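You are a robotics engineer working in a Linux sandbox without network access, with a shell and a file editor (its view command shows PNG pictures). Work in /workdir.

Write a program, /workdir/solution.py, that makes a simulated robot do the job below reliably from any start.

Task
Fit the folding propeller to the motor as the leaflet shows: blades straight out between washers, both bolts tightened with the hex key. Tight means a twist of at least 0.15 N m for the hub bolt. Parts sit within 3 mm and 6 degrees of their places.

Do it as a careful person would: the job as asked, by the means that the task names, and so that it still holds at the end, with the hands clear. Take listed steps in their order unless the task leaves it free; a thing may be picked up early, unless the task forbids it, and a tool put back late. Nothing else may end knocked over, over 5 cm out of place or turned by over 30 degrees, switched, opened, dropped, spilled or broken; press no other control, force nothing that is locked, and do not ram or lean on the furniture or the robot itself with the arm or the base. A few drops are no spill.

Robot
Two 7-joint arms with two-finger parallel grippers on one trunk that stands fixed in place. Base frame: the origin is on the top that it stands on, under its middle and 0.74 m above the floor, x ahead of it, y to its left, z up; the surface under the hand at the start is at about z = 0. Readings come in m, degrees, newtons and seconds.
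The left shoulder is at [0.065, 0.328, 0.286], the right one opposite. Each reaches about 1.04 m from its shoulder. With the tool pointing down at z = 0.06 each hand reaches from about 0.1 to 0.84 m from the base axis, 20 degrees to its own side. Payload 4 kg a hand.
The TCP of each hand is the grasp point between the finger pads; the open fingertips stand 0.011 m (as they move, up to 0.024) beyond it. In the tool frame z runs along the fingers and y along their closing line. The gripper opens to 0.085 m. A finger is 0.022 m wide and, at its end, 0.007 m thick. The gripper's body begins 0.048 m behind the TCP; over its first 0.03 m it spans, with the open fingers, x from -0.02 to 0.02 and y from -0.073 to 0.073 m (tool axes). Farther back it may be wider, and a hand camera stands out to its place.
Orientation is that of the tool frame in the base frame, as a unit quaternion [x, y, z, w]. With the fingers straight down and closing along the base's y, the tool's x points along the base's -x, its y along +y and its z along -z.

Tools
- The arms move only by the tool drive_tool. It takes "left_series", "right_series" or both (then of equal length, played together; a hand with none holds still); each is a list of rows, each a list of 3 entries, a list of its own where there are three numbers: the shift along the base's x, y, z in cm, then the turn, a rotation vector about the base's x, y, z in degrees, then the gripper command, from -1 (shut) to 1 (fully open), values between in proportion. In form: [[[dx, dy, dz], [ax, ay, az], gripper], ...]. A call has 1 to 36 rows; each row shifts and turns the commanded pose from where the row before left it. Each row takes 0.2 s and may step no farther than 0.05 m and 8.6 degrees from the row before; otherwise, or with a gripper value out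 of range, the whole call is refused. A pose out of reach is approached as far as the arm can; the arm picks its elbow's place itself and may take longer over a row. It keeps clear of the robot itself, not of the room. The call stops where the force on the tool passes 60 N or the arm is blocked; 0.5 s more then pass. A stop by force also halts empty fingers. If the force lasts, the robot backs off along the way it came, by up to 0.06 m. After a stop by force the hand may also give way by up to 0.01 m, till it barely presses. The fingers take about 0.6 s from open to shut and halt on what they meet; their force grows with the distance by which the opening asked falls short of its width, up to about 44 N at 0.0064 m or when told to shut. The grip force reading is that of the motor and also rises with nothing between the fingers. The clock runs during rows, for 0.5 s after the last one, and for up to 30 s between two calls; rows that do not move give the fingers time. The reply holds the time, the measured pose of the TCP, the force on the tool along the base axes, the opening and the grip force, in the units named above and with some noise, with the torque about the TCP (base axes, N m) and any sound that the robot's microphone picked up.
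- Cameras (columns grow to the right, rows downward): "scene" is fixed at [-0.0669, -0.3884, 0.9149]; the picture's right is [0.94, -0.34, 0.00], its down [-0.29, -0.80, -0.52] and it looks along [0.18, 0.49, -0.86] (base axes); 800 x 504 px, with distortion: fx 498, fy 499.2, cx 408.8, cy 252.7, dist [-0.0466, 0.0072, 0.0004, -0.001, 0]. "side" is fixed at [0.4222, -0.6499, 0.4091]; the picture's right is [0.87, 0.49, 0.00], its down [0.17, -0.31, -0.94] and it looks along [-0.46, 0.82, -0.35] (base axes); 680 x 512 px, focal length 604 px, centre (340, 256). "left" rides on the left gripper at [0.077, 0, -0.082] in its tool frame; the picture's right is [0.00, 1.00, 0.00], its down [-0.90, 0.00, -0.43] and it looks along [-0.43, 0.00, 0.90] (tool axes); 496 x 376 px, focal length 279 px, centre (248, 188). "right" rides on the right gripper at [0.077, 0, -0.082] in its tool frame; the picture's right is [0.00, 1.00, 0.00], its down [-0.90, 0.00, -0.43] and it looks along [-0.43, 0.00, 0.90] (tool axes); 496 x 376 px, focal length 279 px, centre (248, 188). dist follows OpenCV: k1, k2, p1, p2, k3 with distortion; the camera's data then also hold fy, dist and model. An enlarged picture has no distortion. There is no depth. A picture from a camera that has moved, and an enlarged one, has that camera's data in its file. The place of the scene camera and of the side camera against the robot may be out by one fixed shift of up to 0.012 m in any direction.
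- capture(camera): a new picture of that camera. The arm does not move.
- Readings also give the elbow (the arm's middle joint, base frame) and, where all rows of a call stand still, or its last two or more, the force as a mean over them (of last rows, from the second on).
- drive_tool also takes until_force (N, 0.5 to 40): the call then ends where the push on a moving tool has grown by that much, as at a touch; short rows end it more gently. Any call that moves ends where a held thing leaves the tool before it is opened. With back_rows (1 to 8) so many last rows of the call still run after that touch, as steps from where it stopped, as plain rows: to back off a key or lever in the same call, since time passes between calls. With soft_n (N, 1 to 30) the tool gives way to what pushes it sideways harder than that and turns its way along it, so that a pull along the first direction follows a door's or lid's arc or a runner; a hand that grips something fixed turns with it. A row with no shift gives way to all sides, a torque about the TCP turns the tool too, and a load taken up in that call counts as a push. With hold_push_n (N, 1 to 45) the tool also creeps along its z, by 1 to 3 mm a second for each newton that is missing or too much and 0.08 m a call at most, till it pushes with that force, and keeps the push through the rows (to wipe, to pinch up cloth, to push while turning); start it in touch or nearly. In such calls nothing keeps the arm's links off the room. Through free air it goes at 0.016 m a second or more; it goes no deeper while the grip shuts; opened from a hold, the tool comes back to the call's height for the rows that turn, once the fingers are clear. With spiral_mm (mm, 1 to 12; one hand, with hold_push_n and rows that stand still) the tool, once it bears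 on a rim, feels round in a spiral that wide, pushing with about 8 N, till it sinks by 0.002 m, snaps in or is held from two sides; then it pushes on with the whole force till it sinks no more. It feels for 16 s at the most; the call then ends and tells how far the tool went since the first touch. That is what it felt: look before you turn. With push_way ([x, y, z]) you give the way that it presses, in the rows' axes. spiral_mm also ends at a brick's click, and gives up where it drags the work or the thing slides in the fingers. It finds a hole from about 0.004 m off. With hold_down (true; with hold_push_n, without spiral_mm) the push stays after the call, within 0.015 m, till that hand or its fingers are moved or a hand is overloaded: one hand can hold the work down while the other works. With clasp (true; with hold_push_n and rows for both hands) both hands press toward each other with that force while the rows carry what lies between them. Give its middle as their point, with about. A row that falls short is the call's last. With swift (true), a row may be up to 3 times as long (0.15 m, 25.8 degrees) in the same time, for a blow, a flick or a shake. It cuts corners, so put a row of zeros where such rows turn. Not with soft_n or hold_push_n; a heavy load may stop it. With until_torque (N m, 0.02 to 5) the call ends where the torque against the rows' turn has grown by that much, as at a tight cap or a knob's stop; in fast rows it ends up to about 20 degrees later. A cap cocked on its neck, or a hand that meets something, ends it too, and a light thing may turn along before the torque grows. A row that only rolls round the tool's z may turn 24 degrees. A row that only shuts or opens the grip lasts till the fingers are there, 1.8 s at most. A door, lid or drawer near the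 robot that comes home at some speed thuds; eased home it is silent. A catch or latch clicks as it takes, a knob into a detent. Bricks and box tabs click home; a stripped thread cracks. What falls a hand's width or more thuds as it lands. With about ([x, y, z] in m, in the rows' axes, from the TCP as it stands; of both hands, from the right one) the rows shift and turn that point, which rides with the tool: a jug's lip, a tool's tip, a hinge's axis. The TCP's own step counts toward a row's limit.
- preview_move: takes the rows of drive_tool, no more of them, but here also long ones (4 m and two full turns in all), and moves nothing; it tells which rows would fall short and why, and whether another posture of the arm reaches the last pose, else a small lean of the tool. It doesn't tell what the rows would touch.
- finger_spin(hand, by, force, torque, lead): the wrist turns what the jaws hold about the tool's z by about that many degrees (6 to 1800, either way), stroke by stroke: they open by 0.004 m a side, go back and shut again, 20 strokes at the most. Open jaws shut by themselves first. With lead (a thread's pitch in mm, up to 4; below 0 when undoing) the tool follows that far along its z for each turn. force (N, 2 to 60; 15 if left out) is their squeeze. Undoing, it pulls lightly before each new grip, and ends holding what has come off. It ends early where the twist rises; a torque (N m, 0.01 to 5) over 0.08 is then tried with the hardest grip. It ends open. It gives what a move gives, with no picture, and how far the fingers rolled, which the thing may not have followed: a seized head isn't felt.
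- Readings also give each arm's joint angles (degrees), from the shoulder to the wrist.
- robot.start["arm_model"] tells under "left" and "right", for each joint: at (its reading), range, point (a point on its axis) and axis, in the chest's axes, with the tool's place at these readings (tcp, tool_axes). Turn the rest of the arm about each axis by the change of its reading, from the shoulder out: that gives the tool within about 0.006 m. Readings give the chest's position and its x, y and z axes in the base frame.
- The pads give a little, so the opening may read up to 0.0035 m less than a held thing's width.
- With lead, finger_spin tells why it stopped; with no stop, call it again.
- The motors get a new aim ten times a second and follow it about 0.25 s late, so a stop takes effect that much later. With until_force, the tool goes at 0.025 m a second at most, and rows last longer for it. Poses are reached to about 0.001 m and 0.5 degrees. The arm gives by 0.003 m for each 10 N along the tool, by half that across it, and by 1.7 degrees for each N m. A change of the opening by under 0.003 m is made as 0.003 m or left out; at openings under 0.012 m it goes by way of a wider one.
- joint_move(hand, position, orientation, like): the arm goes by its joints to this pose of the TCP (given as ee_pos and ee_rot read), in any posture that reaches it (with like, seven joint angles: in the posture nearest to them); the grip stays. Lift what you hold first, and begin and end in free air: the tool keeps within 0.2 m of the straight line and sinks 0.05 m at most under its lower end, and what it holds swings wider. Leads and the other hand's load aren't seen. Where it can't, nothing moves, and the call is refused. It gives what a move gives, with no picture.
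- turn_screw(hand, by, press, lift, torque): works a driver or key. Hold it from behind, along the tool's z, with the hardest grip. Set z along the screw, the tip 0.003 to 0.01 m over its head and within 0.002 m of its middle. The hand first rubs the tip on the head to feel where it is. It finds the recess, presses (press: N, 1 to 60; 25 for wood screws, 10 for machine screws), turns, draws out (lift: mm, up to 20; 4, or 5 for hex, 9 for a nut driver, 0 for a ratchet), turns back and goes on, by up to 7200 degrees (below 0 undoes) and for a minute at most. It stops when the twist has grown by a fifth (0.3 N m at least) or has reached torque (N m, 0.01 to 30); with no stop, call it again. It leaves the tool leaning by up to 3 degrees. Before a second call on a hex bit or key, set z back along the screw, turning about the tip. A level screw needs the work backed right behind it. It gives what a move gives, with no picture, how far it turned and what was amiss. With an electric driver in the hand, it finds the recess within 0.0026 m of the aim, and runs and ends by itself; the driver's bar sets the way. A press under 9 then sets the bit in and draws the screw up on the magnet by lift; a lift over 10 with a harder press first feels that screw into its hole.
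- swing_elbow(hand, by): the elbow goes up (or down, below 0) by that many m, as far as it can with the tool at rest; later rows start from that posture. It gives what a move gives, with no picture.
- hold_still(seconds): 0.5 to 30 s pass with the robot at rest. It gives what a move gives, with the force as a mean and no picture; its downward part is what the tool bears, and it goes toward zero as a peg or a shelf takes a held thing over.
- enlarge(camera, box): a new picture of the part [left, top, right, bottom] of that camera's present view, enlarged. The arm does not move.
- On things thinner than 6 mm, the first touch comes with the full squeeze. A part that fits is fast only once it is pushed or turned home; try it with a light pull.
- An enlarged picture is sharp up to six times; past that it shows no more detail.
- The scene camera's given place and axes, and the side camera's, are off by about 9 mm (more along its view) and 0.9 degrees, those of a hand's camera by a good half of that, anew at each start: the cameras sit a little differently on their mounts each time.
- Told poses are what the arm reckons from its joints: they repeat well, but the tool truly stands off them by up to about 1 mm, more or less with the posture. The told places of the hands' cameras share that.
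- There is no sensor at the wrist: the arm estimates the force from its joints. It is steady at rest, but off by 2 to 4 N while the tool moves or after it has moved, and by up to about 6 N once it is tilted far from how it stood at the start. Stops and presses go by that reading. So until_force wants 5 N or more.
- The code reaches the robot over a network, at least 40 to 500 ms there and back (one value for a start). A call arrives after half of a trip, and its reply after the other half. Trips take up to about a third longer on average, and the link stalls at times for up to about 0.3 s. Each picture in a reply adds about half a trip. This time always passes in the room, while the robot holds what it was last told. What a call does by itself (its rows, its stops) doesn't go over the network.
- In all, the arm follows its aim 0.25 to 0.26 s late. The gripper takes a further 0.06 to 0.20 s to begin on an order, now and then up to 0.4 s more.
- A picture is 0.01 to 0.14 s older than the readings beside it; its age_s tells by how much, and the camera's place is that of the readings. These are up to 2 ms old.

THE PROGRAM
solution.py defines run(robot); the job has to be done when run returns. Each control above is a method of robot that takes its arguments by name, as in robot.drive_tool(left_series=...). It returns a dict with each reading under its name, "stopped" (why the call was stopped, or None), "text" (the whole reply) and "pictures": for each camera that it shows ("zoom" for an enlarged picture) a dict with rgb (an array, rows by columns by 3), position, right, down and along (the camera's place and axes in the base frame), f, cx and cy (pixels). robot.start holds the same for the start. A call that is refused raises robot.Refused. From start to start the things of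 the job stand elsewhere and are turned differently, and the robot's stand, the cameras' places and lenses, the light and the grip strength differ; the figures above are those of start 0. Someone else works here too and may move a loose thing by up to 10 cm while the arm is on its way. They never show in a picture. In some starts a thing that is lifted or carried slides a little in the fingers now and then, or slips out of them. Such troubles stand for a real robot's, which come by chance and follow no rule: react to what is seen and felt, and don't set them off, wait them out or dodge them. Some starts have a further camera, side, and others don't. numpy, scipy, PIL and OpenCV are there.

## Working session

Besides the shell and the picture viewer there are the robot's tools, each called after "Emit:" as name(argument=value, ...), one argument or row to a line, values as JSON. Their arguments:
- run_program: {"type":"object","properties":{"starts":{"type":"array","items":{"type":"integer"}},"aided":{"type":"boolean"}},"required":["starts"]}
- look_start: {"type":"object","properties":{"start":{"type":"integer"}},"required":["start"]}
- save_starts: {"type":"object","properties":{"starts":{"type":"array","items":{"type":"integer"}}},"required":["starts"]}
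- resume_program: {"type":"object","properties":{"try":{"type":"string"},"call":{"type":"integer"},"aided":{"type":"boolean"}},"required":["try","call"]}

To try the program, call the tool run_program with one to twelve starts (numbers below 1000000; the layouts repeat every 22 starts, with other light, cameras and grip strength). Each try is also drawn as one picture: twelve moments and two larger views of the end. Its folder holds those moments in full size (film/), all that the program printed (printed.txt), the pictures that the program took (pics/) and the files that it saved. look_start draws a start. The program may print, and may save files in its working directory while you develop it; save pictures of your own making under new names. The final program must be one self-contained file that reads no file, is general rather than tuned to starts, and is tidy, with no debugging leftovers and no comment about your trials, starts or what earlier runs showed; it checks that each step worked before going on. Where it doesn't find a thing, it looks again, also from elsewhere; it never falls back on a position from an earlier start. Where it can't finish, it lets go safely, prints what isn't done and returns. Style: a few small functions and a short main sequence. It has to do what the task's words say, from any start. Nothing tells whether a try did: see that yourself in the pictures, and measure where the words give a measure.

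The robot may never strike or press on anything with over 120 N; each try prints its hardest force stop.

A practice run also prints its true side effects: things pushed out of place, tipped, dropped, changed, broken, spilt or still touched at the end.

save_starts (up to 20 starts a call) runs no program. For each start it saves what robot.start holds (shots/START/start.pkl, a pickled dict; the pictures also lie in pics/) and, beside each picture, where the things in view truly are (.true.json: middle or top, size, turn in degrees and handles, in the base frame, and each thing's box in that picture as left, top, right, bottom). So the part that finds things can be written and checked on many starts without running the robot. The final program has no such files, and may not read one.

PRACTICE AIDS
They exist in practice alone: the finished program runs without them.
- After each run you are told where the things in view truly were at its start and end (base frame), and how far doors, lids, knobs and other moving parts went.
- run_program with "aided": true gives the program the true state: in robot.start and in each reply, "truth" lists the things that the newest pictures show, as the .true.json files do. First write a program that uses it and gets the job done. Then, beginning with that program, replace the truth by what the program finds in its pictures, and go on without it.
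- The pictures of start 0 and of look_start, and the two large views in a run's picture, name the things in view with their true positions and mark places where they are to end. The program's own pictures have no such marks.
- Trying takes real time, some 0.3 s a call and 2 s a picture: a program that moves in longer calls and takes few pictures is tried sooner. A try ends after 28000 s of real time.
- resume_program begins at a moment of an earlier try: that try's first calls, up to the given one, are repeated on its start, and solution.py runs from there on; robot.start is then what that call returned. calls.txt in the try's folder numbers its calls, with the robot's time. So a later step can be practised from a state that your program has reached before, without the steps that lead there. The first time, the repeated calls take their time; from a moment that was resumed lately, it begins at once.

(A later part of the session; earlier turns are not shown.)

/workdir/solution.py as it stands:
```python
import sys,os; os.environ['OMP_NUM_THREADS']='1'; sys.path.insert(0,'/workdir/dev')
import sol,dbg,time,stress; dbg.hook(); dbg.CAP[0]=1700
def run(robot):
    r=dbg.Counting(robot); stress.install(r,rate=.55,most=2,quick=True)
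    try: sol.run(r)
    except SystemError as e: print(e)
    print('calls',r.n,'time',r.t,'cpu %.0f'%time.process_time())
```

```bash
cd /workdir; cat dev/sol.py | sed -n 1,520p
```

```text
"""Fits the folding propeller to the motor and tightens both bolts with the hex key.

Lengths are in mm and angles in degrees. A pose is a 4 x 4 matrix in the base frame.
The sections: geometry, shapes, pictures, arms, room, planning, finding, handling, key work, main.
"""
from collections import namedtuple
from contextlib import suppress
from functools import cached_property
from itertools import accumulate, islice, product, takewhile

import cv2
import numpy as np
from numpy.linalg import inv, norm
from scipy.spatial import ConvexHull
from scipy.spatial.distance import cdist
from scipy.spatial.transform import Rotation

DICE = np.random.default_rng(1)


class Trouble(Exception):
    """A step did not work."""


class Refusal(Trouble):
    """The robot would not carry out an order."""


class Bump(Trouble):
    """An arm has met something on its way."""


class Lost(Trouble):
    """A thing is not where it was taken to be."""

    def __init__(self, thing):
        super().__init__(f"a {thing.shape.name} is lost")
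        self.thing = thing


# ---------------------------------------------------------------- geometry

def pose(place=(0, 0, 0), turn=(0, 0, 0)):
    T = np.eye(4)
    T[:3, :3] = Rotation.from_rotvec(turn, degrees=True).as_matrix()
    T[:3, 3] = place
    return T


def at(x=0.0, y=0.0, z=0.0, yaw=0.0):
    c, s = np.cos(np.radians(yaw)), np.sin(np.radians(yaw))
    return np.array([[c, -s, 0, x], [s, c, 0, y], [0, 0, 1, z], [0, 0, 0, 1.0]])


def put(T, points):
    return np.asarray(points, float) @ T[:3, :3].T + T[:3, 3]


def nudged(T, step):
    """T shifted by step[:3] and turned about its own origin by step[3:], in the base axes."""
    N = pose(turn=step[3:]) @ T
    N[:3, 3] = T[:3, 3] + step[:3]
    return N


def step_between(A, B):
    """The step that nudges pose A into pose B."""
    turn = Rotation.from_matrix(B[:3, :3] @ A[:3, :3].T).as_rotvec(degrees=True)
    return np.r_[B[:3, 3] - A[:3, 3], turn]


def distance(A, B):
    return norm(A[:3, 3] - B[:3, 3])


def heading(vector):
    return np.degrees(np.arctan2(vector[1], vector[0]))


def slant(T):
    """How far the pose's z axis is from straight up."""
    return np.degrees(np.arccos(np.clip(T[2, 2], -1, 1)))


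def pointing_down(tilt):
    """The tool turned fingers down, the camera on the -x side and raised by the tilt."""
    return pose(turn=(0, 180 + tilt, 0))


def rotations(axis, angles):
    """Rotation matrices about one axis, for many angles."""
    x, y, z = axis
    K, a = np.array([[0, -z, y], [z, 0, -x], [-y, x, 0]]), np.radians(angles)[:, None, None]
    return np.eye(3) + np.sin(a) * K + (1 - np.cos(a)) * (K @ K)


def circle(radius, z, x=0.0, y=0.0, corners=32):
    a = np.linspace(0, 2 * np.pi, corners, endpoint=False)
    return np.c_[x + radius * np.cos(a), y + radius * np.sin(a), np.full(corners, float(z))]


def oval(z):
    """The outline that the hub's bar and the clamp plate share."""
    rim = circle(17, z, corners=36) @ at(yaw=5)[:3, :3].T
    rim[:, 0] += POST * np.sign(rim[:, 0])
    return rim


def prism(rim, bottom):
    return np.vstack([rim, rim * (1, 1, 0) + (0, 0, bottom)])


def rod(radius, bottom, top, x=0.0, y=0.0):
    return prism(circle(radius, top, x, y), bottom)


def block(xs, ys, zs):
    return np.array(list(product(xs, ys, zs)), float)


def rounded(solid, radius):
    """A solid grown by a radius on all sides."""
    ways = np.array([way for way in product((-1, 0, 1), repeat=3) if any(way)])
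    return (solid[:, None] + radius * ways / norm(ways, axis=1)[:, None]).reshape(-1, 3)


def skin(solid, spacing):
    """Points all over the surface of a convex solid."""
    points = []
    for a, b, c in solid[ConvexHull(solid).simplices]:
        t = np.linspace(0, 1, int(2 * max(norm(b - a), norm(c - a), norm(c - b)) / spacing) + 2)
        u, v = (w.reshape(-1, 1) for w in np.meshgrid(t, t))
        points.append((a + u * (b - a) + v * (c - a))[(u + v)[:, 0] <= 1.0001])
    points = np.vstack(points)
    return points[np.unique(np.round(points / spacing), axis=0, return_index=True)[1]]


def bounds(solids, rounding=0.0):
    """Rows of middle, half size and corner radius of the box round each solid."""
    return np.array([[*(s.max(0) + s.min(0)) / 2, *np.ptp(s, axis=0) / 2, rounding] for s in solids])


def box_distance(points, boxes):
    """For each point, how far it is from the nearest of the boxes."""
    out = np.maximum(np.abs(points[:, None] - boxes[:, :3]) - boxes[:, 3:6], 0)
    return (np.sqrt((out * out).sum(2)) - boxes[:, 6]).min(1)


def heights(solids, project, size):
    """A map of the top heights of the solids, where project gives the pixels of their points."""
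    image = np.zeros(size[::-1], np.float32)
    for solid in sorted(solids, key=lambda s: s[:, 2].max()):
        outline = cv2.convexHull(project(solid).clip(-9999, 9999).astype(np.int32))
        cv2.fillConvexPoly(image, outline, max(solid[:, 2].max(), 0.1))
    return image


def rested(points, solids):
    """The motion that lifts a thing with these points from the bare table onto the solids that stand there."""
    foot = points.mean(0) * (1, 1, 0)
    relief = cv2.erode(heights(solids, lambda p: (p - foot)[:, :2] + 200, (400, 400)), None)
    x, y, _ = (points - foot).T
    under = relief[(y + 200).astype(int).clip(0, 399), (x + 200).astype(int).clip(0, 399)]
    if np.ptp(under) == 0:
        return at(z=under[0])
    facets = ConvexHull(np.vstack([np.c_[x, y, under], (0, 0, -9)])).equations
    *normal, offset = max(facets[facets[:, 2] > 0.1], key=lambda facet: facet[3] / facet[2])
    return pose(foot - (0, 0, offset / normal[2]), np.degrees(np.cross((0, 0, 1), normal))) @ at(*-foot)


def beads(a, b, radius):
    """A row of balls (x, y, z, radius) from a to b."""
    count = int(norm(np.subtract(b, a)) / (0.45 * radius)) + 2
    return np.c_[np.linspace(a, b, count), np.full(count, float(radius))]


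# ---------------------------------------------------------------- shapes

POST = 27.0         # from the motor's axis to each post
REST = 177.0        # from the motor's axis to each blade rest
BAR_TOP, POST_TOP, RIG_TOP = 52.0, 70.3, 8.0
TRAY_TOP, SLEEVE_TOP, TUBE_TOP = 5.0, 12.5, 45.0
WASHER_THICK, ROOT_THICK, PLATE_THICK = 2.5, 10.0, 8.0
SHANK, BOLT_LONG, PITCH = 12.0, 20.0, 1.25
BLADE_LONG, KEY_LONG = 234.5, 122.0
PEGS = [at(x, y, 15.0) for x in (-103, -150) for y in (-25, 25)]     # in the tray's frame
SLEEVES = [at(-60, y, TRAY_TOP) for y in (-25, 25)]
HOLES = [at(x, 0, 1) for x in (POST, -POST)]                         # in the clamp plate's frame


class Shape:
    """A rigid thing, as convex solids, and the edges and colours by which a picture shows it.

    rims: closed edges, each with 1 if it is brighter inside, -1 if darker, 0 if either.
    outlined: the solids whose silhouette counts as an edge too, each with the same kind of number.
    paint: pairs of a colour and points that show it. A search begins from the first colour.
    spins: the turns about z that leave the thing looking the same.
    """

    def __init__(self, name, solids=(), rims=(), outlined=(), paint=(), spins=(0,), spacing=3.0):
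        self.name, self.solids, self.rims, self.outlined = name, solids, rims, outlined
        self.paint, self.spins = paint, spins
        self.boxes = bounds(solids) if solids else None
        self.points = np.vstack([skin(s, spacing) for s in solids]) if solids else None

    def placed(self, T):
        return [put(T, s) for s in self.solids]


def blade_solids():
    """The root ring, then the airfoil between stations of x, half chord, half thickness, twist and height."""
    stations = [(13, 10.7, 3, 0, 6), (35, 12.1, 2.7, 7, 6), (60, 20, 2.5, 17, 6.3), (90, 22, 2.2, 15, 6),
                (130, 20, 1.9, 11, 5.3), (170, 16.6, 1.5, 8, 4.6), (207, 12.2, 1.2, 4, 4.2),
                (227.5, 8, 1, 3, 4), (234.5, 3.3, 0.8, 3, 4)]
    cuts = [put(pose((x, 0, z), (twist, 0, 0)), circle(1, 0, corners=12)[:, ::-1] * (0, chord, thick))
            for x, chord, thick, twist, z in stations]
    return [rod(16, 0, ROOT_THICK)] + [np.vstack(pair) for pair in zip(cuts, cuts[1:])]


def rig_solids():
    """The base plate, the motor with its bar and posts, and the blade rests with their lips."""
    motor = [block((-200, 200), (-52, 52), (RIG_TOP - 1, RIG_TOP)), rod(46, RIG_TOP, 42),
             block((-8, 8), (-54, 54), (RIG_TOP, 30))]
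    bar = [prism(oval(BAR_TOP), 42)] + [rod(6.5, BAR_TOP, POST_TOP, x) for x in (-POST, POST)]
    rests = [block((x - 8, x + 8), (-26, 26), (RIG_TOP, 54)) for x in (-REST, REST)]
    lips = [block((x - 8, x + 8), (y - 2, y + 2), (54, 60)) for x in (-REST, REST) for y in (-24, 24)]
    return motor + bar + rests + lips


def tray_solids():
    """The base plate, the key's tube, the washers' pegs and the bolts' sleeves."""
    pegs = [rod(6.5, TRAY_TOP, 18, *T[:2, 3]) for T in PEGS]
    sleeves = [rod(6.5, TRAY_TOP, SLEEVE_TOP, *T[:2, 3]) for T in SLEEVES]
    return [block((-180, 30), (-51.8, 51.8), (TRAY_TOP - 1, TRAY_TOP)), rod(6.5, TRAY_TOP, TUBE_TOP)] + pegs + sleeves


def frame(xs, ys, z):
    return block(xs, ys, (z,))[[0, 1, 3, 2]]


def leaflet_face(heights, ys):
    return np.array([(0.57 * z, y, z) for z in heights for y in ys], float)


def fallen_key(name, T, blue):
    """The key as it rests in the pose T, with points that show its handle."""
    return Shape(name, KEY.placed(T), outlined=list(zip(KEY.placed(T), (0, -1))),
                 paint=[("blue", put(T, blue)), ("dim", put(T, block((0,), (0,), 50 + 45 * ALONG)))])


ROUND = tuple(range(0, 360, 15))
BOLT_SOLIDS = [rod(6.5, SHANK, BOLT_LONG), np.vstack([rod(3.7, 1.8, SHANK), circle(2.2, 0)])]
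KEY_SOLIDS = [rounded(block((-35, 35), (-4, 4), (KEY_LONG - 13, KEY_LONG - 5)), 5), prism(circle(3.46, KEY_LONG - 18, corners=6), 0)]
ALONG = np.linspace(-1, 1, 9)
BOLT_LYING = pose((-BOLT_LONG / 2, 0, 6.5), (0, 90, 0))             # on its side, the head toward +x
BOLT_TIPPED = pose((-9.6, 0, 3.1), (0, 74.5, 0))                    # the same, with the tip on the ground
BLADE_ROLLED = pose((0, 0, 2.2), (-12.5, 2.5, 0))                   # how a blade seems to rest when it lies upside down
KEY_LYING = pose((-85, 0, 9), (0, 90, 0)) @ at(yaw=90)              # on the flat of its handle
KEY_UPENDED = pose((0, 0, KEY_LONG), (180, 0, 0))                   # standing on its handle

WASHER = Shape("washer", [rod(15, 0, WASHER_THICK)], spins=ROUND,
               rims=[(circle(15, WASHER_THICK), 1), (circle(7, WASHER_THICK), -1)],
               paint=[("light", circle(11, WASHER_THICK)), ("shade", circle(18, 0))])
BLADE = Shape("blade", blade_solids(), outlined=[(solid, 0) for solid in blade_solids()[1:]], spacing=4,
              rims=[(circle(6.9, ROOT_THICK), 0), (circle(16, ROOT_THICK), 0)],
              paint=[("orange", block((209, 216, 223), (-4, 4), (5,))), ("dark", circle(11, ROOT_THICK, corners=8)),
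                     ("dark", block(120 + 75 * ALONG, (-9, 0, 9), (6,)))])
PLATE = Shape("clamp plate", [prism(oval(PLATE_THICK), 0)], spins=(0, 180),
              rims=[(oval(PLATE_THICK), 0)] + [(circle(4.3, PLATE_THICK, x), 0) for x in (-POST, POST)],
              paint=[("red", block(34 * ALONG, (-10, 10), (PLATE_THICK,))), ("red", block((-39, 39), (-3, 3), (PLATE_THICK,)))])
BOLT = Shape("bolt", BOLT_SOLIDS, outlined=[(solid, 1) for solid in BOLT_SOLIDS], spins=ROUND, spacing=2,
             rims=[(circle(6.45, BOLT_LONG), 0)],
             paint=[("light", np.vstack([block((0,), (-4, 0, 4), (14, 16, 18)), block((0,), (-2, 0, 2), (3, 6, 9))])),
                    ("shade", np.vstack([block((0,), (-8.5, 8.5), (13, 16, 19)), block((0,), (-6, 6), (3, 6, 9))]))])
KEY = Shape("hex key", KEY_SOLIDS, outlined=list(zip(KEY_SOLIDS, (0, -1))), spins=(0, 180),
            paint=[("blue", block(35 * ALONG, (-4, 4), (KEY_LONG - 3,)))])
RIG = Shape("motor", rig_solids(), spacing=4,
            rims=[(frame((-200, 200), (-52, 52), RIG_TOP), 0), (oval(BAR_TOP), 1)],
            paint=[("yellow", block((x - 4, x + 4), 20 * ALONG, (54,))) for x in (-REST, REST)])
TRAY = Shape("tray", tray_solids(), rims=[(frame((-180, 30), (-51.8, 51.8), TRAY_TOP), 0)],
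             paint=[("blue", block((-3, 3), (-3, 3), (TRAY_TOP + KEY_LONG - 3,))),
                    ("grey", block(-95 + 75 * ALONG, (-44, 0, 44), (TRAY_TOP,))),
                    ("green", block(-95 + 75 * ALONG, (-58, 58), (0,))),
                    ("grey", block((-176,), 8 * ALONG, (TRAY_TOP,))), ("green", block((-186,), 8 * ALONG, (0,)))])
LEAFLET = Shape("leaflet", [np.vstack([leaflet_face((0, 265), (-210, 210)), block((190,), (-210, 210), (0,))])], spacing=20,
                rims=[(leaflet_face((2, 263), (-210, 210))[[0, 1, 3, 2]], 1)],
                paint=[*product(("grey", "paper"), [leaflet_face((3, 10, 25, 50), np.linspace(-206, 206, 22))]),
                       *product(("green", "bare"), [block((-4, -12, -30), np.linspace(-206, 206, 22), (0,))]),
                       ("grey", leaflet_face((4, 10, 20, 40, 70, 100), (-206, -190, 190, 206))),
                       ("green", block((-2, 3), (-260, -230, -214, 214, 230, 260), (0,)))])

BLANK_FACE = Shape("underside", paint=[("red", block(12 * ALONG, 3.5 * ALONG, (PLATE_THICK,)))])     # where the plate says TOP
BOLT_ON_END = Shape("bolt on end", paint=[("light", circle(5.2, SHANK)), ("shade", circle(9.5, SHANK))])
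HEAD = Shape("bolt head", rims=[(circle(6.4, 0), 1)])
HELD_KEY = Shape("held key", KEY_SOLIDS, outlined=KEY.outlined + [(prism(circle(3.46, 5, corners=6), 0), -1)] * 3)  # tip weighs most
LYING_KEY = fallen_key("lying key", KEY_LYING, block(35 * ALONG, (6,), (KEY_LONG - 13, KEY_LONG - 5)))
UPENDED_KEY = fallen_key("upended key", KEY_UPENDED, block(35 * ALONG, (-4, 4), (KEY_LONG - 15,)))

LYING = {BOLT: BOLT_LYING, KEY: KEY_LYING}      # things that are used upright
RESTS = {       # the ways in which a large thing may come to rest: how it looks then, and its pose in that shape's frame
    BLADE: [(BLADE, at())], PLATE: [(PLATE, at())], KEY: [(KEY, at()), (LYING_KEY, KEY_LYING), (UPENDED_KEY, KEY_UPENDED)]}
COUNT = {RIG: 1, TRAY: 1, KEY: 1, LEAFLET: 1, BLADE: 2, PLATE: 1, WASHER: 4, BOLT: 2}
MARKS = {       # what shows, from close by, where the seats on a thing are
    PLATE: PLATE,
    RIG: Shape("posts", rims=[(circle(4.7, POST_TOP, x), -1) for x in (-POST, POST)]),
    TRAY: Shape("bores", rims=[(circle(3.7, SLEEVE_TOP, *T[:2, 3]), -1) for T in SLEEVES] + [(circle(4.1, TUBE_TOP), -1)])}


def finger_reach(gap):
    """How far the fingertips stand beyond the TCP."""
    return np.interp(gap, (0, 21, 30, 42.4, 64.5, 85.3), (24, 24, 23.5, 22.3, 18, 11))


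def finger_solids(gap):
    """Pads, finger backs and lower links, in the tool's frame."""
    g, tip = gap / 2, finger_reach(gap)
    sizes = [(11, 6.5, 38, 0), (8, 13, 45, 6), (14, 31, 62, 39)]
    return [block((-x, x), (side * g, side * (g + thick)), (tip - back, tip - front))
            for x, thick, back, front in sizes for side in (-1, 1)]


def hand_boxes(gap):
    """The whole hand up to the wrist, in the tool's frame."""
    tip, wide = finger_reach(gap), 61 + 0.14 * gap
    waist = (gap / 2 + 31 + wide) / 2
    body = [block((-19, 19), (-waist, waist), (tip - 76, tip - 60)), block((-8, 8), (-wide, wide), (-92, tip - 74)),
            block((-19, 19), (-42, 42), (-100, -48)), block((-53, -30), (-16, 16), (-120, -81)),
            block((37, 97), (-14, 14), (-118, -82)), block((30, 79), (-44, 44), (-168, -134))]
    tubes = [(0, 0, -195, 0, 0, 65, 38), (0, 0, -295, 0, 0, 15, 46)]
    return np.vstack([bounds(finger_solids(gap) + body), tubes])


def pad_marks(gap):
    """The light flanks of both pads, as the hand's camera sees them."""
    tip = finger_reach(gap) - 3.8
    flanks = [block((11,), (s * (gap / 2 + 1.37), s * (gap / 2 + 6.38)), (tip - 33.8, tip)) for s in (-1, 1)]
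    return Shape("fingers", rims=[(flank[[0, 1, 3, 2]], 0) for flank in flanks])


MAST = np.vstack([beads((0, 0, -10), (0, 0, 15), 50), beads((0, 0, 50), (0, 0, 80), 42),
                  beads((-110, -18, 100), (55, -18, 100), 15), beads((-110, 18, 100), (55, 18, 100), 15),
                  beads((-10, 0, 110), (-170, 0, 730), 23), beads((-170, 0, 730), (-170, 0, 850), 25),
                  beads((-130, -60, 880), (-130, 60, 880), 90)])


# ---------------------------------------------------------------- pictures

Fit = namedtuple("Fit", "pose quality seen")    # quality: share of the edges in view that were found
HUES = {"red": (-14, 10, 0.55), "orange": (11, 33, 0.5), "yellow": (37, 60, 0.5), "green": (100, 160, 0.17),
        "blue": (205, 235, 0.45)}       # from, to, least saturation


class View:
    """One picture with the pose of its camera (x right, y down, z along the view)."""

    def __init__(self, picture, camera):
        self.rgb, self.camera = np.asarray(picture["rgb"]), camera
        self.focal, self.centre = picture["f"], np.array([picture["cx"], picture["cy"]]) - 0.5
        self.size = np.array(self.rgb.shape[1::-1])
        self.smooth = cv2.GaussianBlur(np.sqrt(self.rgb.astype(np.float32) * 255), (0, 0), 0.9)
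        self.hand = []      # solids of the robot that stand in the way

    @cached_property
    def colours(self):
        """For each colour, the pixels that show it."""
        hue, strength, value = cv2.split(cv2.cvtColor(cv2.blur(self.rgb, (2, 2)) / np.float32(255), cv2.COLOR_RGB2HSV))
        found = {name: ((hue - low) % 360 < high - low) & (strength > least) for name, (low, high, least) in HUES.items()}
        value /= np.median(value[found["green"]] if found["green"].any() else value) + 1e-3
        dim, paper = value < 0.75, (value > 1.3) & (strength < 0.35)
        found.update(dim=dim, dark=dim & (strength < 0.25) & ~found["green"], grey=~dim & (strength < 0.17), paper=paper, bare=~paper)
        return {name: pixels.astype(np.float32) for name, pixels in found.items()}

    def project(self, points):
        p = (points - self.camera[:3, 3]) @ self.camera[:3, :3]
        return p[..., :2] / np.maximum(p[..., 2:], 5) * self.focal + self.centre

    def ground(self, pixel, z):
        """The point at height z that a pixel shows."""
        ray = self.camera[:3, :3] @ np.r_[(pixel - self.centre) / self.focal, 1]
        return self.camera[:3, 3] + ray * (z - self.camera[2, 3]) / ray[2]

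    def scale(self, point):
        """Pixels for each mm at a point."""
        return self.focal / max(5, (point - self.camera[:3, 3]) @ self.camera[:3, 2])

    def sample(self, image, pixels):
        pixels = pixels.astype(np.float32)
        return cv2.remap(image, pixels[..., 0], pixels[..., 1], cv2.INTER_LINEAR, borderMode=cv2.BORDER_REPLICATE)

    def brightness(self, points):
        return self.sample(self.smooth, self.project(points)[None])[0].mean(1)

    def cover(self, solids, rim=3):
        """For each pixel, the top height of the solids that it shows, with a rim round them."""
        return cv2.dilate(heights(solids, self.project, self.size), np.ones((2 * rim + 1,) * 2, np.uint8))

    def shows(self, points, mask):
        """Which points are in the picture and not under something in the mask."""
        pixels = self.project(points)
        inside = ((pixels > 3) & (pixels < self.size - 4)).all(-1)
        column, row = np.moveaxis(np.where(inside[..., None], pixels, 0).astype(int), -1, 0)
        return inside & (mask[row, column] <= np.maximum(points[..., 2], 0))


def tints(rgb):
    """For each pixel, how much redder than blue it is, and how much greener than red."""
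    red, green, blue = cv2.split(cv2.medianBlur(np.float32(rgb), 5) + 5)
    return np.dstack([(red - blue) / (red + blue), (green - red) / (green + red)])


def cream_first(rgb, grey):
    """Dims all in a picture that lacks the cream tint by which a washer differs from bright metal. grey: the camera's own tints."""
    warm, green = np.moveaxis(tints(rgb) - grey, 2, 0)
    cream = np.interp(warm, (0.02, 0.055, 0.15, 0.2), (0, 1, 1, 0)) * np.interp(green, (-0.09, -0.06, 0.02, 0.05), (0, 1, 1, 0))
    return np.uint8(rgb * (0.4 + 0.6 * cream * (rgb.max(2) > 60))[..., None])


def along_loop(view, T, loop, polarity):
    """Rows of point, outward direction in the picture and polarity, every few pixels round a loop."""
    pixels = view.project(put(T, loop)).clip(-3000, 3000)
    sides = np.roll(pixels, -1, 0) - pixels
    lengths = norm(sides, axis=1) + 1e-9
    ends = np.cumsum(lengths)
    marks = np.arange(0.5, ends[-1], np.clip(ends[-1] / 60, 2, 5))
    i = np.searchsorted(ends, marks)
    share = 1 - (ends[i] - marks) / lengths[i]
    points = loop[i] + share[:, None] * (np.roll(loop, -1, 0)[i] - loop[i])
    way = np.sign(np.sum(pixels[:, 0] * sides[:, 1] - pixels[:, 1] * sides[:, 0]))
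    return np.c_[points, way * sides[i, ::-1] * (1, -1) / lengths[i, None], np.full(len(i), polarity)]


def model_edges(view, shape, T, mask):
    """The edges of a shape at pose T that the view should show."""
    facing = not shape.solids or T[:3, 2] @ (view.camera[:3, 3] - T[:3, 3]) > 0.25 * distance(view.camera, T)
    rows = [along_loop(view, T, loop, polarity) for loop, polarity in shape.rims if facing]
    hulls = [view.project(put(T, solid)).astype(np.float32) for solid, _ in shape.outlined]
    whole = view.cover(shape.placed(T), 0) if hulls else None
    for (solid, polarity), pixels in zip(shape.outlined, hulls):
        edge = along_loop(view, T, solid[cv2.convexHull(pixels, returnPoints=False)[:, 0]], polarity)
        if len(edge):
            beyond = view.project(put(T, edge[:, :3])) + 3 * edge[:, 3:5]
            rows.append(edge[view.sample(whole, beyond[None])[0] == 0])
    rows = np.vstack(rows + [np.zeros((0, 6))])
    return rows[view.shows(put(T, rows[:, :3]), mask)]


def contrast(change, polarity):
    """Edge strength from the colour change outward, counting only the right sense."""
    return norm(change, axis=-1) * (polarity * change.sum(-1) <= 0)


def nearest_edges(view, pixels, rows, span):
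    """For each model point, the offset to the likeliest edge within span pixels, and its strength."""
    steps = np.arange(-span - 1.5, span + 1.6, 0.5)
    profile = view.sample(view.smooth, pixels[:, None] + steps[:, None] * rows[:, None, 3:5])
    power = contrast(profile[:, 4:] - profile[:, :-4], rows[:, 5:]) / 2
    left, middle, right, steps = power[:, :-2], power[:, 1:-1], power[:, 2:], steps[3:-3]
    peak = (middle >= left) & (middle > right)
    best = np.argmax(peak * np.sqrt(middle) * np.exp(-0.5 * (steps / span) ** 2), 1)
    a, b, c, is_peak = (v[np.arange(len(best)), best] for v in (left, middle, right, peak))
    return steps[best] + 0.25 * (a - c) / np.minimum(a - 2 * b + c, -1e-6), b * is_peak


def slide(view, shape, T, mask, reach):
    """Slides a shape over the picture by up to reach mm. Gives its best score and pose."""
    rows = model_edges(view, shape, T, mask)
    if len(rows) < 12:
        return 0.0, T
    rows = rows[::len(rows) // 90 + 1]
    middle = put(T, rows[:, :3]).mean(0)
    span = reach * view.scale(middle)
    stride = max(1.0, span / 16)
    steps = np.arange(-int(span / stride), int(span / stride) + 1) * stride
    shifts = np.array(list(product(steps, steps)))
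    pixels, across = view.project(put(T, rows[:, :3])) + shifts[:, None], rows[:, 3:5] * max(1.2, 0.75 * stride)
    change = view.sample(view.smooth, pixels + across) - view.sample(view.smooth, pixels - across)
    power = contrast(change, rows[:, 5])
    scores = (power / (power + 25)).mean(1) * (1 - 0.15 * (norm(shifts, axis=1) / max(span, 1)) ** 2)
    best = np.argmax(scores)
    ray = middle - view.camera[:3, 3]
    sideways = view.camera[:3, :2] @ shifts[best] / view.scale(middle)
    if ray[2] < -0.5 * norm(ray):
        sideways -= ray * sideways[2] / ray[2]
    return scores[best], at(*sideways) @ T


def refine(sights, shape, T, doubt):
    """Pulls a pose onto the edges in one or more views, each with its mask. doubt: its uncertainty, as a step."""
    def offsets(s):
        return np.hstack([(view.project(put(nudged(T, s), rows[:, :3])) * rows[:, 3:5]).sum(1) for view, rows in edges])

    step, stiffness = np.zeros(6), np.diag(1 / np.square(doubt))
    for span in (6, 3, 2, None):
        S = nudged(T, step)
        edges = [(view, rows) for view, mask in sights if len(rows := model_edges(view, shape, S, mask)) >= 12]
        if not edges:
            return Fit(T, 0.0, 0)
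        found, power = np.hstack([nearest_edges(view, view.project(put(S, rows[:, :3])), rows, span or 3) for view, rows in edges])
        if span is None:
            near = abs(found) < np.clip(0.3 * edges[0][0].scale(T[:3, 3]), 1.3, 2.5)
            return Fit(S, np.mean(near & (power > 2.5)), len(found))
        wanted = offsets(step) + found
        for _ in range(5):
            error = offsets(step) - wanted
            slope = np.stack([(offsets(step + d) - wanted - error) / 0.01 for d in 0.01 * np.eye(6)], 1)
            weight = power / (power + 6) / (1 + (error / (0.25 * span)) ** 2) * min(1, 60 / len(found)) * 2
            step = step - np.linalg.solve(slope.T * weight @ slope + stiffness,
                                          slope.T * weight @ error + stiffness @ step)


def match(view, shape, guesses, reach, doubt, hidden=()):
    """The best fit of a shape within reach mm of any of the guessed poses."""
    mask = view.cover([*view.hand, *hidden])
    fits = (refine([(view, mask)], shape, slide(view, shape, T, mask, reach)[1], doubt) for T in guesses)
    return max(fits, key=lambda fit: fit.quality * min(fit.seen, 130))


def agreement(views, shape, poses):
    """For each of many poses, how well the colours in the views agree with the shape's paint."""
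    shares, masks = [], [view.cover(view.hand, 5) for view in views]
```

```bash
cd /workdir; cp dev/sol.py solution.py; cp -r dev/src dev/src_bak12; md5sum solution.py dev/sol.py; sed -n 1330,1720p dev/sol.py
```

```text
54a38396e5d11219a9f74fe34dd13bf9  solution.py
54a38396e5d11219a9f74fe34dd13bf9  dev/sol.py
def best_lean(views, shape, T):
    """The best fit in several views, at any slant, that leaves a shape's first colour about where the pose T has it."""
    mark = at(*shape.paint[0][1].mean(0))
    leans = product(range(-48, 49, 8 if shape is KEY else 24), (0, -4, 4))
    guesses = [T @ mark @ pose(turn=(roll, pitch, 0)) @ inv(mark) for roll, pitch in leans]
    for _ in range(3):
        fit = max((joint_fit(views, shape, S) for S in guesses), key=lambda fit: fit.quality)
        guesses = [fit.pose]
    upright = at(*(fit.pose @ mark)[:2, 3], TRAY_TOP * (shape is KEY), heading(fit.pose[:, 0])) @ at(*-mark[:2, 3])
    level = joint_fit(views, shape, upright, FLAT)
    return level if level.quality > fit.quality - 0.1 and fit.pose[2, 3] < 12 else fit


def fallen_things(room, views, shape):
    """Yields the poses, at any height and slant, at which two or more views show a large thing, each after how surely."""
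    turns = np.array([at(yaw=yaw) @ pose(turn=(0, pitch, 0)) for yaw in range(0, 360, 4) for pitch in range(-32, 33, 8)])
    for looks, turned in RESTS[shape]:
        mark = looks.paint[0][1].mean(0)
        for pixel in blobs(room, views[-1], looks):
            poses = np.vstack([at(*views[-1].ground(pixel, z)) @ turns @ at(*-mark) for z in range(4, 220, 5)])
            lowest = (poses[:, 2, :3] @ looks.points[::20].T).min(1) + poses[:, 2, 3]
            score, T = best_painted(views, looks, poses[(lowest > -8) & (lowest < 95)], (3, 3, 3, 1, 1, 1))
            if score > 0.7:
                fit = best_lean(views, looks, T)
                yield min(fit.quality, *agreement(views, looks, fit.pose[None])) - 0.1, fit.pose @ turned


def look_round(room, thing):
    """Measures a large thing from all sides, and tells a blade's or the plate's faces apart."""
    points = put(thing.pose, thing.shape.points)
    views = [masked(room, arm.zoom(points, 40)) for arm in islice(outlooks(room, thing.middle()), 5)]
    shape, turned = min(RESTS[thing.shape], key=lambda rest: abs(slant(rest[1]) - slant(thing.pose)))
    T = best_lean(views, shape, thing.pose @ inv(turned)).pose @ turned
    thing.pose = at(z=max(0, -put(T, thing.shape.points)[:, 2].min())) @ T
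    if on_bare_table := shape in (BLADE, PLATE) and room.room_round(thing, [T]) > 4:
        thing.pose = at(*T[:2, 3], 0, heading(T[:, 0]))
    if shape is PLATE:
        thing.face_up = all(agreement([view], BLANK_FACE, thing.pose[None]) < 0.85 for view in views)
    elif on_bare_table:
        fits = [joint_fit(views, BLADE, thing.pose @ S) for S in (at(), BLADE_ROLLED)]
        thing.face_up = bool(np.mean([fit.pose[2, 1] for fit in fits]) > BLADE_ROLLED[2, 1] / 3)
    elif shape is BLADE:
        thing.face_up = None        # only on the bare table does it show


def swung_fit(views, T):
    """The best fit of a blade that has swung about its post from the pose T."""
    poses = np.array([T @ at(yaw=yaw) @ pose(turn=(0, pitch, 0)) for yaw in np.arange(-120, 120, 0.5) for pitch in (-3, 0, 4)])
    return joint_fit(views, BLADE, poses[agreement(views, BLADE, poses).argmax()], (1, 1, 1, 3, 3, 3))


def look_down_on(room, thing):
    """Measures a part on the motor from above, as far as those on top of it let it show."""
    hidden = [solid for other in room.things if other.middle()[2] > thing.middle()[2] + 2 for solid in other.solids()]
    views = []
    for arm in islice(outlooks(room, thing.middle()), 4):
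        fit = match(arm.zoom(put(thing.pose, thing.shape.points), 15, thing.shape), thing.shape, [thing.pose], 5, FLAT, hidden)
        if fit.quality < 0.6 and thing.shape is BLADE:
            views.append(masked(room, arm.snap(), hidden))
            fit = swung_fit(views, thing.pose) if len(views) > 2 else fit
        if fit.quality > 0.6:
            thing.pose = fit.pose
            return
    raise Lost(thing)


def find_leaflet(room, views):
    """The leaflet stands behind the motor, on the side to which the tray has the key."""
    behind = at(*room.the(RIG).pose[:3, 3], heading(room.the(TRAY).pose[:, 0]))
    poses = [behind @ at(*DICE.uniform((40, -220, 0, -35), (320, 220, 0, 35))) for _ in range(20000)]
    score, T = best_painted(views, LEAFLET, poses, (14, 14, 0, 0, 0, 4))
    fit = joint_fit(views, LEAFLET, T, FLAT)
    return [fit.pose] if score + fit.quality > 1.25 - 0.02 * len(views) else []


def table_outline(views):
    """The corners of the green top, as far as the views show it."""
    pixels = [np.argwhere(cv2.erode(view.colours["green"], np.ones((7, 7))))[::7, ::-1] for view in views]
    return cv2.convexHull(np.float32([view.ground(p, 0)[:2] for view, some in zip(views, pixels) for p in some]))


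def survey(room):
    """Looks the table over from above, till all the large things are found."""
    large, views = (RIG, TRAY, KEY, BLADE, PLATE), []
    for arm in outlooks(room):
        views.append(masked(room, arm.snap()))
        if len(views) < 4:
            continue
        room.table = table_outline(views)
        for shape in filter(room.lacks, large):
            room.add(shape, painted_things(room, views, shape))
        if room.every(RIG) and room.every(TRAY) and room.lacks(LEAFLET):
            room.add(LEAFLET, find_leaflet(room, views))
        if not any(map(room.lacks, (*large, LEAFLET))):
            break
    if any(map(room.lacks, (RIG, TRAY, LEAFLET))):
        raise Trouble("the motor, the tray and the leaflet are not all to be seen")
    room.unknown = 45.0


def spots(view, mask, size):
    """The pixels where something of about this size is whiter than its ground, the plainest first."""
    span, white = size * view.scale(view.ground(view.centre, 0)), view.rgb.min(2)
    odd = cv2.subtract(white, cv2.medianBlur(white, min(2 * int(1.2 * span) + 1, 255))).astype(np.float32)
    odd = cv2.GaussianBlur(odd * (mask == 0), (0, 0), span / 3)
    peaks = np.argwhere((odd == cv2.dilate(odd, np.ones((int(span / 1.5),) * 2))) & (odd > 2))
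    return sorted(peaks[:, ::-1].astype(float), key=lambda p: -odd[int(p[1]), int(p[0])])[:8]


def is_empty(view, sleeve):
    """An empty sleeve shows its black bore."""
    top = sleeve @ at(z=SLEEVE_TOP - TRAY_TOP)
    inside = view.brightness(put(top, np.vstack([circle(radius, 0) for radius in (1, 2, 3, 4)])))
    return np.percentile(inside, 20) < 0.65 * np.median(view.brightness(put(top, circle(12, 0))))


def likeness(view, shape, fit, mask):
    """How surely a fit shows a washer or a bolt: both are lighter than the ground round them, and have no strong colour."""
    on_end = shape is BOLT and slant(fit.pose) > 150 and fit.pose[2, 3] < BOLT_LONG + 1
    on, beside = (put(fit.pose, marks) for _, marks in (BOLT_ON_END if on_end else shape).paint)
    lighter = min(np.median(view.brightness(on)) / np.median(view.brightness(beside)) - 1, 0.5)
    coloured = view.sample(sum(view.colours[hue] for hue in ("red", "orange", "yellow")), view.project(on)[None]).mean()
    in_sight = view.shows(put(fit.pose, shape.points), mask).mean()
    return (min(fit.quality, 0.35 + 1.5 * lighter) + lighter / 4) * min(1, in_sight / 0.8) - max(0, coloured - 0.3)


def stray_fit(view, shape, pixel, solids):
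    """The likeliest pose in which a washer or a bolt has come to rest about a pixel, after its likeness."""
    if shape is BOLT:
        poses = [at(yaw=yaw) @ T for yaw in ROUND for T in (BOLT_LYING, BOLT_TIPPED)] + [pose((0, 0, BOLT_LONG), (180, 0, 0))]
    else:
        poses = [at()] + [at(yaw=yaw) @ pose((0, 0, z), (0, lean, 0)) for yaw in ROUND[::2] for z, lean in ((5.6, 22), (13, 60))]
        poses += [at(yaw=yaw) @ pose((0, 0, 14.2), (0, 88, 0)) for yaw in ROUND]
    poses = laid_out(view, shape, poses, pixel, solids)
    mask = view.cover(view.hand + [solid for solid in solids if solid[:, 2].max() > poses[0][2, 3] + 7])
    trials = sorted((slide(view, shape, T, mask, 7) for T in poses), key=lambda trial: -trial[0])
    fits = [refine([(view, mask)], shape, T, doubt_in(shape, T)) for _, T in trials[:10]]
    fits = [(likeness(view, shape, fit, mask) + 0.06 * (slant(fit.pose) < 1), fit) for fit in fits]
    sure, fit = max(fits, key=lambda f: f[0] + f[1].quality - 0.5 * (slant(f[1].pose) > 150))     # a bolt's head alone fits any way up
    return sure, fit.pose


def small_things(room, arm, view, shape):
    """Yields the poses of the washers or bolts that an enlarged view shows, each after how surely. The seated ones come first."""
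    seats = [room.the(TRAY).pose @ T for T in (PEGS if shape is WASHER else SLEEVES)]
    seats += [plate.pose @ T for plate in room.every(PLATE) for T in HOLES if plate.step and shape is BOLT]
    for seat in seats:
        fit = match(view, shape, [seat], 3, FLAT)
        if fit.quality > 0.75 and fit.seen > 20 and (shape is WASHER or not is_empty(view, seat)):
            yield fit.quality, fit.pose
    known = [thing for other in (WASHER, BOLT, LEAFLET) for thing in room.every(other) if room.lies_open(thing)]
    mask = view.cover(view.hand + [solid for thing in known for solid in thing.solids()])
    pixels = [pixel for pixel in spots(view, mask, 30 if shape is WASHER else 18) if room.on_table(view.ground(pixel, 5))]
    for sure, T in sorted((stray_fit(view, shape, pixel, room.solids()) for pixel in pixels), key=lambda stray: -stray[0]):
        if sure > 0.5:
            place = Thing(shape, T).middle()
            close = arm.zoom(place, 40, shape)
            yield stray_fit(close, shape, close.project(place), room.solids())


def sightings(room, arm, views, shape, near):
    """Yields the poses at which an arm's camera may see a shape from its lookout, each after how surely."""
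    if shape in RESTS:
        yield from sorted(fallen_things(room, views, shape) if len(views) > 1 else (), key=lambda seen: -seen[0])
        return
    for tile in sorted(product((-1, 0, 1), repeat=2), key=norm):
        place = views[-1].ground(views[-1].centre + tile * views[-1].size / 3, 0) if any(tile) else near
        if room.on_table(place, -60):
            yield from small_things(room, arm, masked(room, arm.zoom(place, 115, shape)), shape)


def believed(room, shape, near):
    """Yields the poses at which a shape is seen, first about a place, then all over the table.

    The longer it looks the less it asks, and it asks more at a place where it has been sure before.
    """
    views, hunches = [], []
    for count, arm in enumerate(outlooks(room, near)):
        least, views = max(SURE - 0.015 * count, 0.48), [*views[-2:], masked(room, arm.snap())]
        for sure, T in sightings(room, arm, views, shape, near):
            hunches.append((sure - min(0.1, 0.04 * room.finds_at(T)), T))
            if hunches[-1][0] > SURE:
                yield T
        yield from (T for sure, T in sorted(hunches, key=lambda hunch: -hunch[0]) if sure > least)


def search(room, shape, near):
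    """Looks for the lacking things of a shape."""
    known = len(room.things)
    room.add(shape, believed(room, shape, near))
    if room.lacks(shape):
        raise Trouble(f"a {shape.name} is nowhere to be seen")
    for thing in room.things[known:]:
        if shape in RESTS:
            look_round(room, thing)
        room.finds.append(thing.pose)


def survey_tray(room):
    """Measures the tray from close by, and finds the washers and bolts."""
    tray = room.the(TRAY)
    for arm in islice(outlooks(room, put(tray.pose, (-85, 0, 0))), 1):
        views = {shape: masked(room, arm.zoom(put(tray.pose, (-85, 0, TRAY_TOP)), 115, shape)) for shape in (WASHER, BOLT)}
        fit = match(views[BOLT], TRAY, [tray.pose], 12, FLAT)
        if fit.quality > 0.6:
            tray.pose = fit.pose
        for shape, view in views.items():
            room.add(shape, (T for sure, T in small_things(room, arm, view, shape) if sure > SURE))
    for shape in filter(room.lacks, COUNT):
        search(room, shape, tray.middle())


# ---------------------------------------------------------------- handling

FROM_AFAR = 5.0     # how far off a part may seem when it is seen from a lookout
ASIDE = np.array([at(*shift) for radius in (20, 40, 60) for shift in circle(radius, 0, corners=12)])
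PECKS = [(0, 0)] * 2 + [tuple(p[:2]) for r, count in ((0.9, 6), (1.9, 8), (2.9, 9)) for p in circle(r, 0, corners=count)]
LEANS = (0, 3, -3, 6, -6, 1.5, -1.5)        # where the tip of a bolt may be that has tipped between the fingers


def close_up(arm, thing):
    """An enlarged picture of a thing, or of a blade's root."""
    points = thing.shape.points
    return arm.zoom(put(thing.pose, points[points[:, 0] < 70]), 20 if thing.shape is BOLT else 13, thing.shape)


def look_again(room, arm, thing):
    """Measures a thing anew from close by."""
    arm.jaws(LOOKING)
    shape, view, others = thing.shape, close_up(arm, thing), room.solids(but=thing)
    hidden = [solid for solid in others if solid[:, 2].max() > thing.middle()[2]]
    rolled = BLADE_ROLLED if shape is BLADE and thing.face_up is False else at()
    fit = match(view, shape, [thing.pose @ rolled], 8, doubt_in(shape, thing.pose), hidden)
    sure, T, least = fit.quality, fit.pose @ inv(rolled), 0.75 if shape is BOLT else 0.6
    if slant(thing.pose) > 3 and (shape is BOLT or shape is WASHER and sure < 0.72):        # it may lean another way
        (sure, T), least = stray_fit(view, shape, view.project(thing.middle()), others), 0.4
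    if sure < least:
        raise Lost(thing)
    thing.pose = T


def feel_down(arm, depth):
    """Lowers the hand till it, or what it holds, touches. Tells whether it did within the depth."""
    return bool(arm.move(at(z=-depth) @ arm.aim, stride=1.5, until_force=7))


def grip_at(arm, thing, tool, grip):
    """Lowers the open hand to the pose tool and shuts it on a part. Its height and its gap tell whether the part is there."""
    arm.jaws(grip.opening)
    arm.move(at(z=14) @ tool)
    touched = feel_down(arm, 14 + grip.delve)
    if arm.tool[2, 3] > tool[2, 3] + 2.5:
        raise Lost(thing)
    if touched and thing.shape is WASHER:
        arm.move(at(z=-1.5) @ arm.tool)         # or the fingertips would ride up over it
    if thing.shape is BOLT and not thing.is_fallen():
        arm.jaws(0, 17)                         # the first squeeze turns its head square, and tips it
    arm.jaws(*(33, 30, 27, 24) * (thing.shape is WASHER), 0)       # snapped at, a washer jumps away
    if abs(arm.gap + 1 - grip.width) > 4:
        arm.jaws(grip.opening)
        raise Lost(thing)
    arm.part, arm.in_hand, arm.least_gap, thing.step = thing, inv(arm.tool) @ thing.pose, arm.gap - 4, None


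def pick(room, thing, stop):
    """Takes a part up. Gives the stop at which it can be put back."""
    arm, grip = stop.arm, stop.grasp
    found_again = room.misses_at(thing) > 0 and room.finds_at(thing.pose) > 0
    room.misses.append(stop)
    arm.jaws(LOOKING)
    travel(room, arm, stop.posture)
    with suppress(*[Lost] * found_again):       # then it is only hidden from this side
        look_again(room, arm, thing)
    change = min((step_between(stop.pose, thing.pose @ at(yaw=spin)) for spin in thing.shape.spins), key=lambda s: norm(s[3:]))
    if norm(change[:3]) > 9 or norm(change[3:]) > 12:
        raise Trouble(f"the {thing.shape.name} has moved")
    thing.pose = nudged(stop.pose, change)
    tool = thing.pose @ inv(grip.in_hand)
    try:
        grip_at(arm, thing, tool, grip)
        back = stop._replace(pose=at(z=grip.drop) @ arm.held)
    finally:
        arm.move(at(z=RISE) @ tool)
    room.misses.pop()
    return back


def marks_of(base):
    return put(base.pose, np.vstack([loop for loop, _ in MARKS[base.shape].rims]))


def base_at(room, T):
    """The thing that has a seat at the pose T, or None for a plain place."""
    bases = [plate for plate in room.every(PLATE) if plate.step] + [room.the(RIG), room.the(TRAY)]
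    return next((base for base in bases if norm(marks_of(base)[:, :2] - T[:2, 3], axis=1).min() < 25), None)


def seat_on(base, T):
    """The pose T in the frame of a base, centred on the hole or post that it is meant for."""
    seat = inv(base.pose) @ T
    for centre in (loop.mean(0)[:2] for loop, _ in MARKS[base.shape].rims):
        if norm(centre - seat[:2, 3]) < 8:
            seat[:2, 3] = centre
    return seat


def free_poses(room, arm, poses):
    """Those of the poses, all close by, to which the hand can bring what it holds."""
    space = Space(room, arm, without=arm.part)
    return (T for T in poses if min(space.clearances(arm.chain.polished(arm.joints[None], T @ inv(arm.in_hand)))) > 3)


def vantage(room, arm, marks, T):
    """A pose near T for the held part, at which the camera sees the marks past it."""
    view, part = arm.wide_view, arm.part

    def sight(S):
        tool = S @ inv(arm.in_hand)
        view.camera = tool @ arm.mount
        solids = [put(tool, solid) for solid in finger_solids(arm.gap)] + part.shape.placed(S) + room.solids(but=part)
        return min(view.shows(marks + (0, 0, 0.5), view.cover(solids, 1)).mean(), 0.45) - distance(S, T) / 400

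    return next(free_poses(room, arm, takewhile(lambda S: S is not T, sorted([T, *(ASIDE @ T)], key=sight, reverse=True))), T)


def check_hold(arm):
    """Measures how the part sits in the fingers. A long one may have swung between them."""
    shape, view = arm.part.shape, close_up(arm, arm.part)
    lean, (slip, turn) = 0.3 if shape is BOLT else 3, (0.1, 0.01) if shape.spins is ROUND else (1, 2)
    for swing in (0,) if shape.spins is ROUND else (0, -7, 7):
        fit = match(view, shape, [arm.tool @ pose(turn=(0, swing, 0)) @ arm.in_hand], 8, (3, 3, slip, lean, lean, turn))
        if fit.quality > (0.65 if swing else 0.5):
            arm.in_hand = inv(arm.tool) @ fit.pose
            return


def check_key_hold(room, arm, T):
    """The same for the key, which may have swung or slid. Its dark tip needs a place near T with plain ground behind it."""
    sight = (arm.held - arm.tool @ arm.mount)[:3, 3]
    clutter = np.vstack([put(thing.pose, thing.shape.points) for thing in room.things if thing is not arm.part])
    clutter, fits = clutter[clutter[:, 2] > 12], []
    shifts = [pose((0, 0, KEY_LONG - 12 - slip), (0, swing, 0)) @ at(z=12 - KEY_LONG)
              for slip, swing in product((0, 4, 8), np.arange(-15, 16, 1.5))]
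    plainest = sorted(ASIDE @ T, key=lambda S: -norm(np.cross(clutter - S[:3, 3], sight), axis=1).min())
    for S in [*islice(free_poses(room, arm, plainest), 4), T]:
        arm.bring(S)
        fit = match(close_up(arm, arm.part), HELD_KEY, arm.held @ np.array(shifts), 8, (3, 3, 2, 3, 3, 2))
        fits.append((fit.quality, inv(arm.tool) @ fit.pose))
        if fit.quality > 0.88:
            break
    arm.in_hand = finest([(0.7, arm.in_hand), *fits])[1]


def line_up(room, arm, base, seat):
    """Measures the held part and the base that has its seat. Gives the height at which it is clear of the base."""
    goal, marks = base.pose @ seat, marks_of(base)
    marks = marks[norm(marks[:, :2] - goal[:2, 3], axis=1) < (70 if base.shape is not TRAY else 10)]
    clear = max(marks[:, 2].max() - goal[2, 3], 0) + 4
    above = at(z=clear + 4) @ goal
    arm.bring(vantage(room, arm, marks, above))
    view = arm.zoom(marks.mean(0), np.ptp(marks[:, :2], axis=0).max() / 2 + 18)
    turn = 0.5 if base.shape is PLATE else 0.01        # the long edges of the others have shown their turn better
    fit = match(view, MARKS[base.shape], [base.pose], 6, (4, 4, 0.05, 0.01, 0.01, turn), room.solids(but=base))
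    if fit.quality > 0.6:
        base.pose = fit.pose
    if arm.part.shape is KEY:
        check_key_hold(room, arm, above)
    else:
        check_hold(arm)
    return clear


def lower_onto(room, arm, goal):
    """Lowers the held part to its goal, feeling round for the seat where it catches. Gives the goal as found."""
    base = base_at(room, goal)
    if not base:
        arm.bring(at(z=14) @ goal)
        feel_down(arm, 15)
        return goal
    seat, across = seat_on(base, goal), np.cross(arm.tool[:3, 1], (0, 0, 1))[:2]
    for attempt, peck in enumerate([*np.outer(LEANS, across), *PECKS[8:16]] if arm.part.shape is BOLT else PECKS):
        if attempt in (0, 1, 8, 16):
            clear = line_up(room, arm, base, seat)
        above = at(*peck, clear) @ base.pose @ seat
        arm.bring(above)
        feel_down(arm, clear + 1)
        if arm.held[2, 3] < goal[2, 3] + max(1.8, 0.4 * (clear - 4)):
            return base.pose @ seat
        arm.bring(above)
    raise Trouble(f"the {arm.part.shape.name} does not go onto its seat")
```

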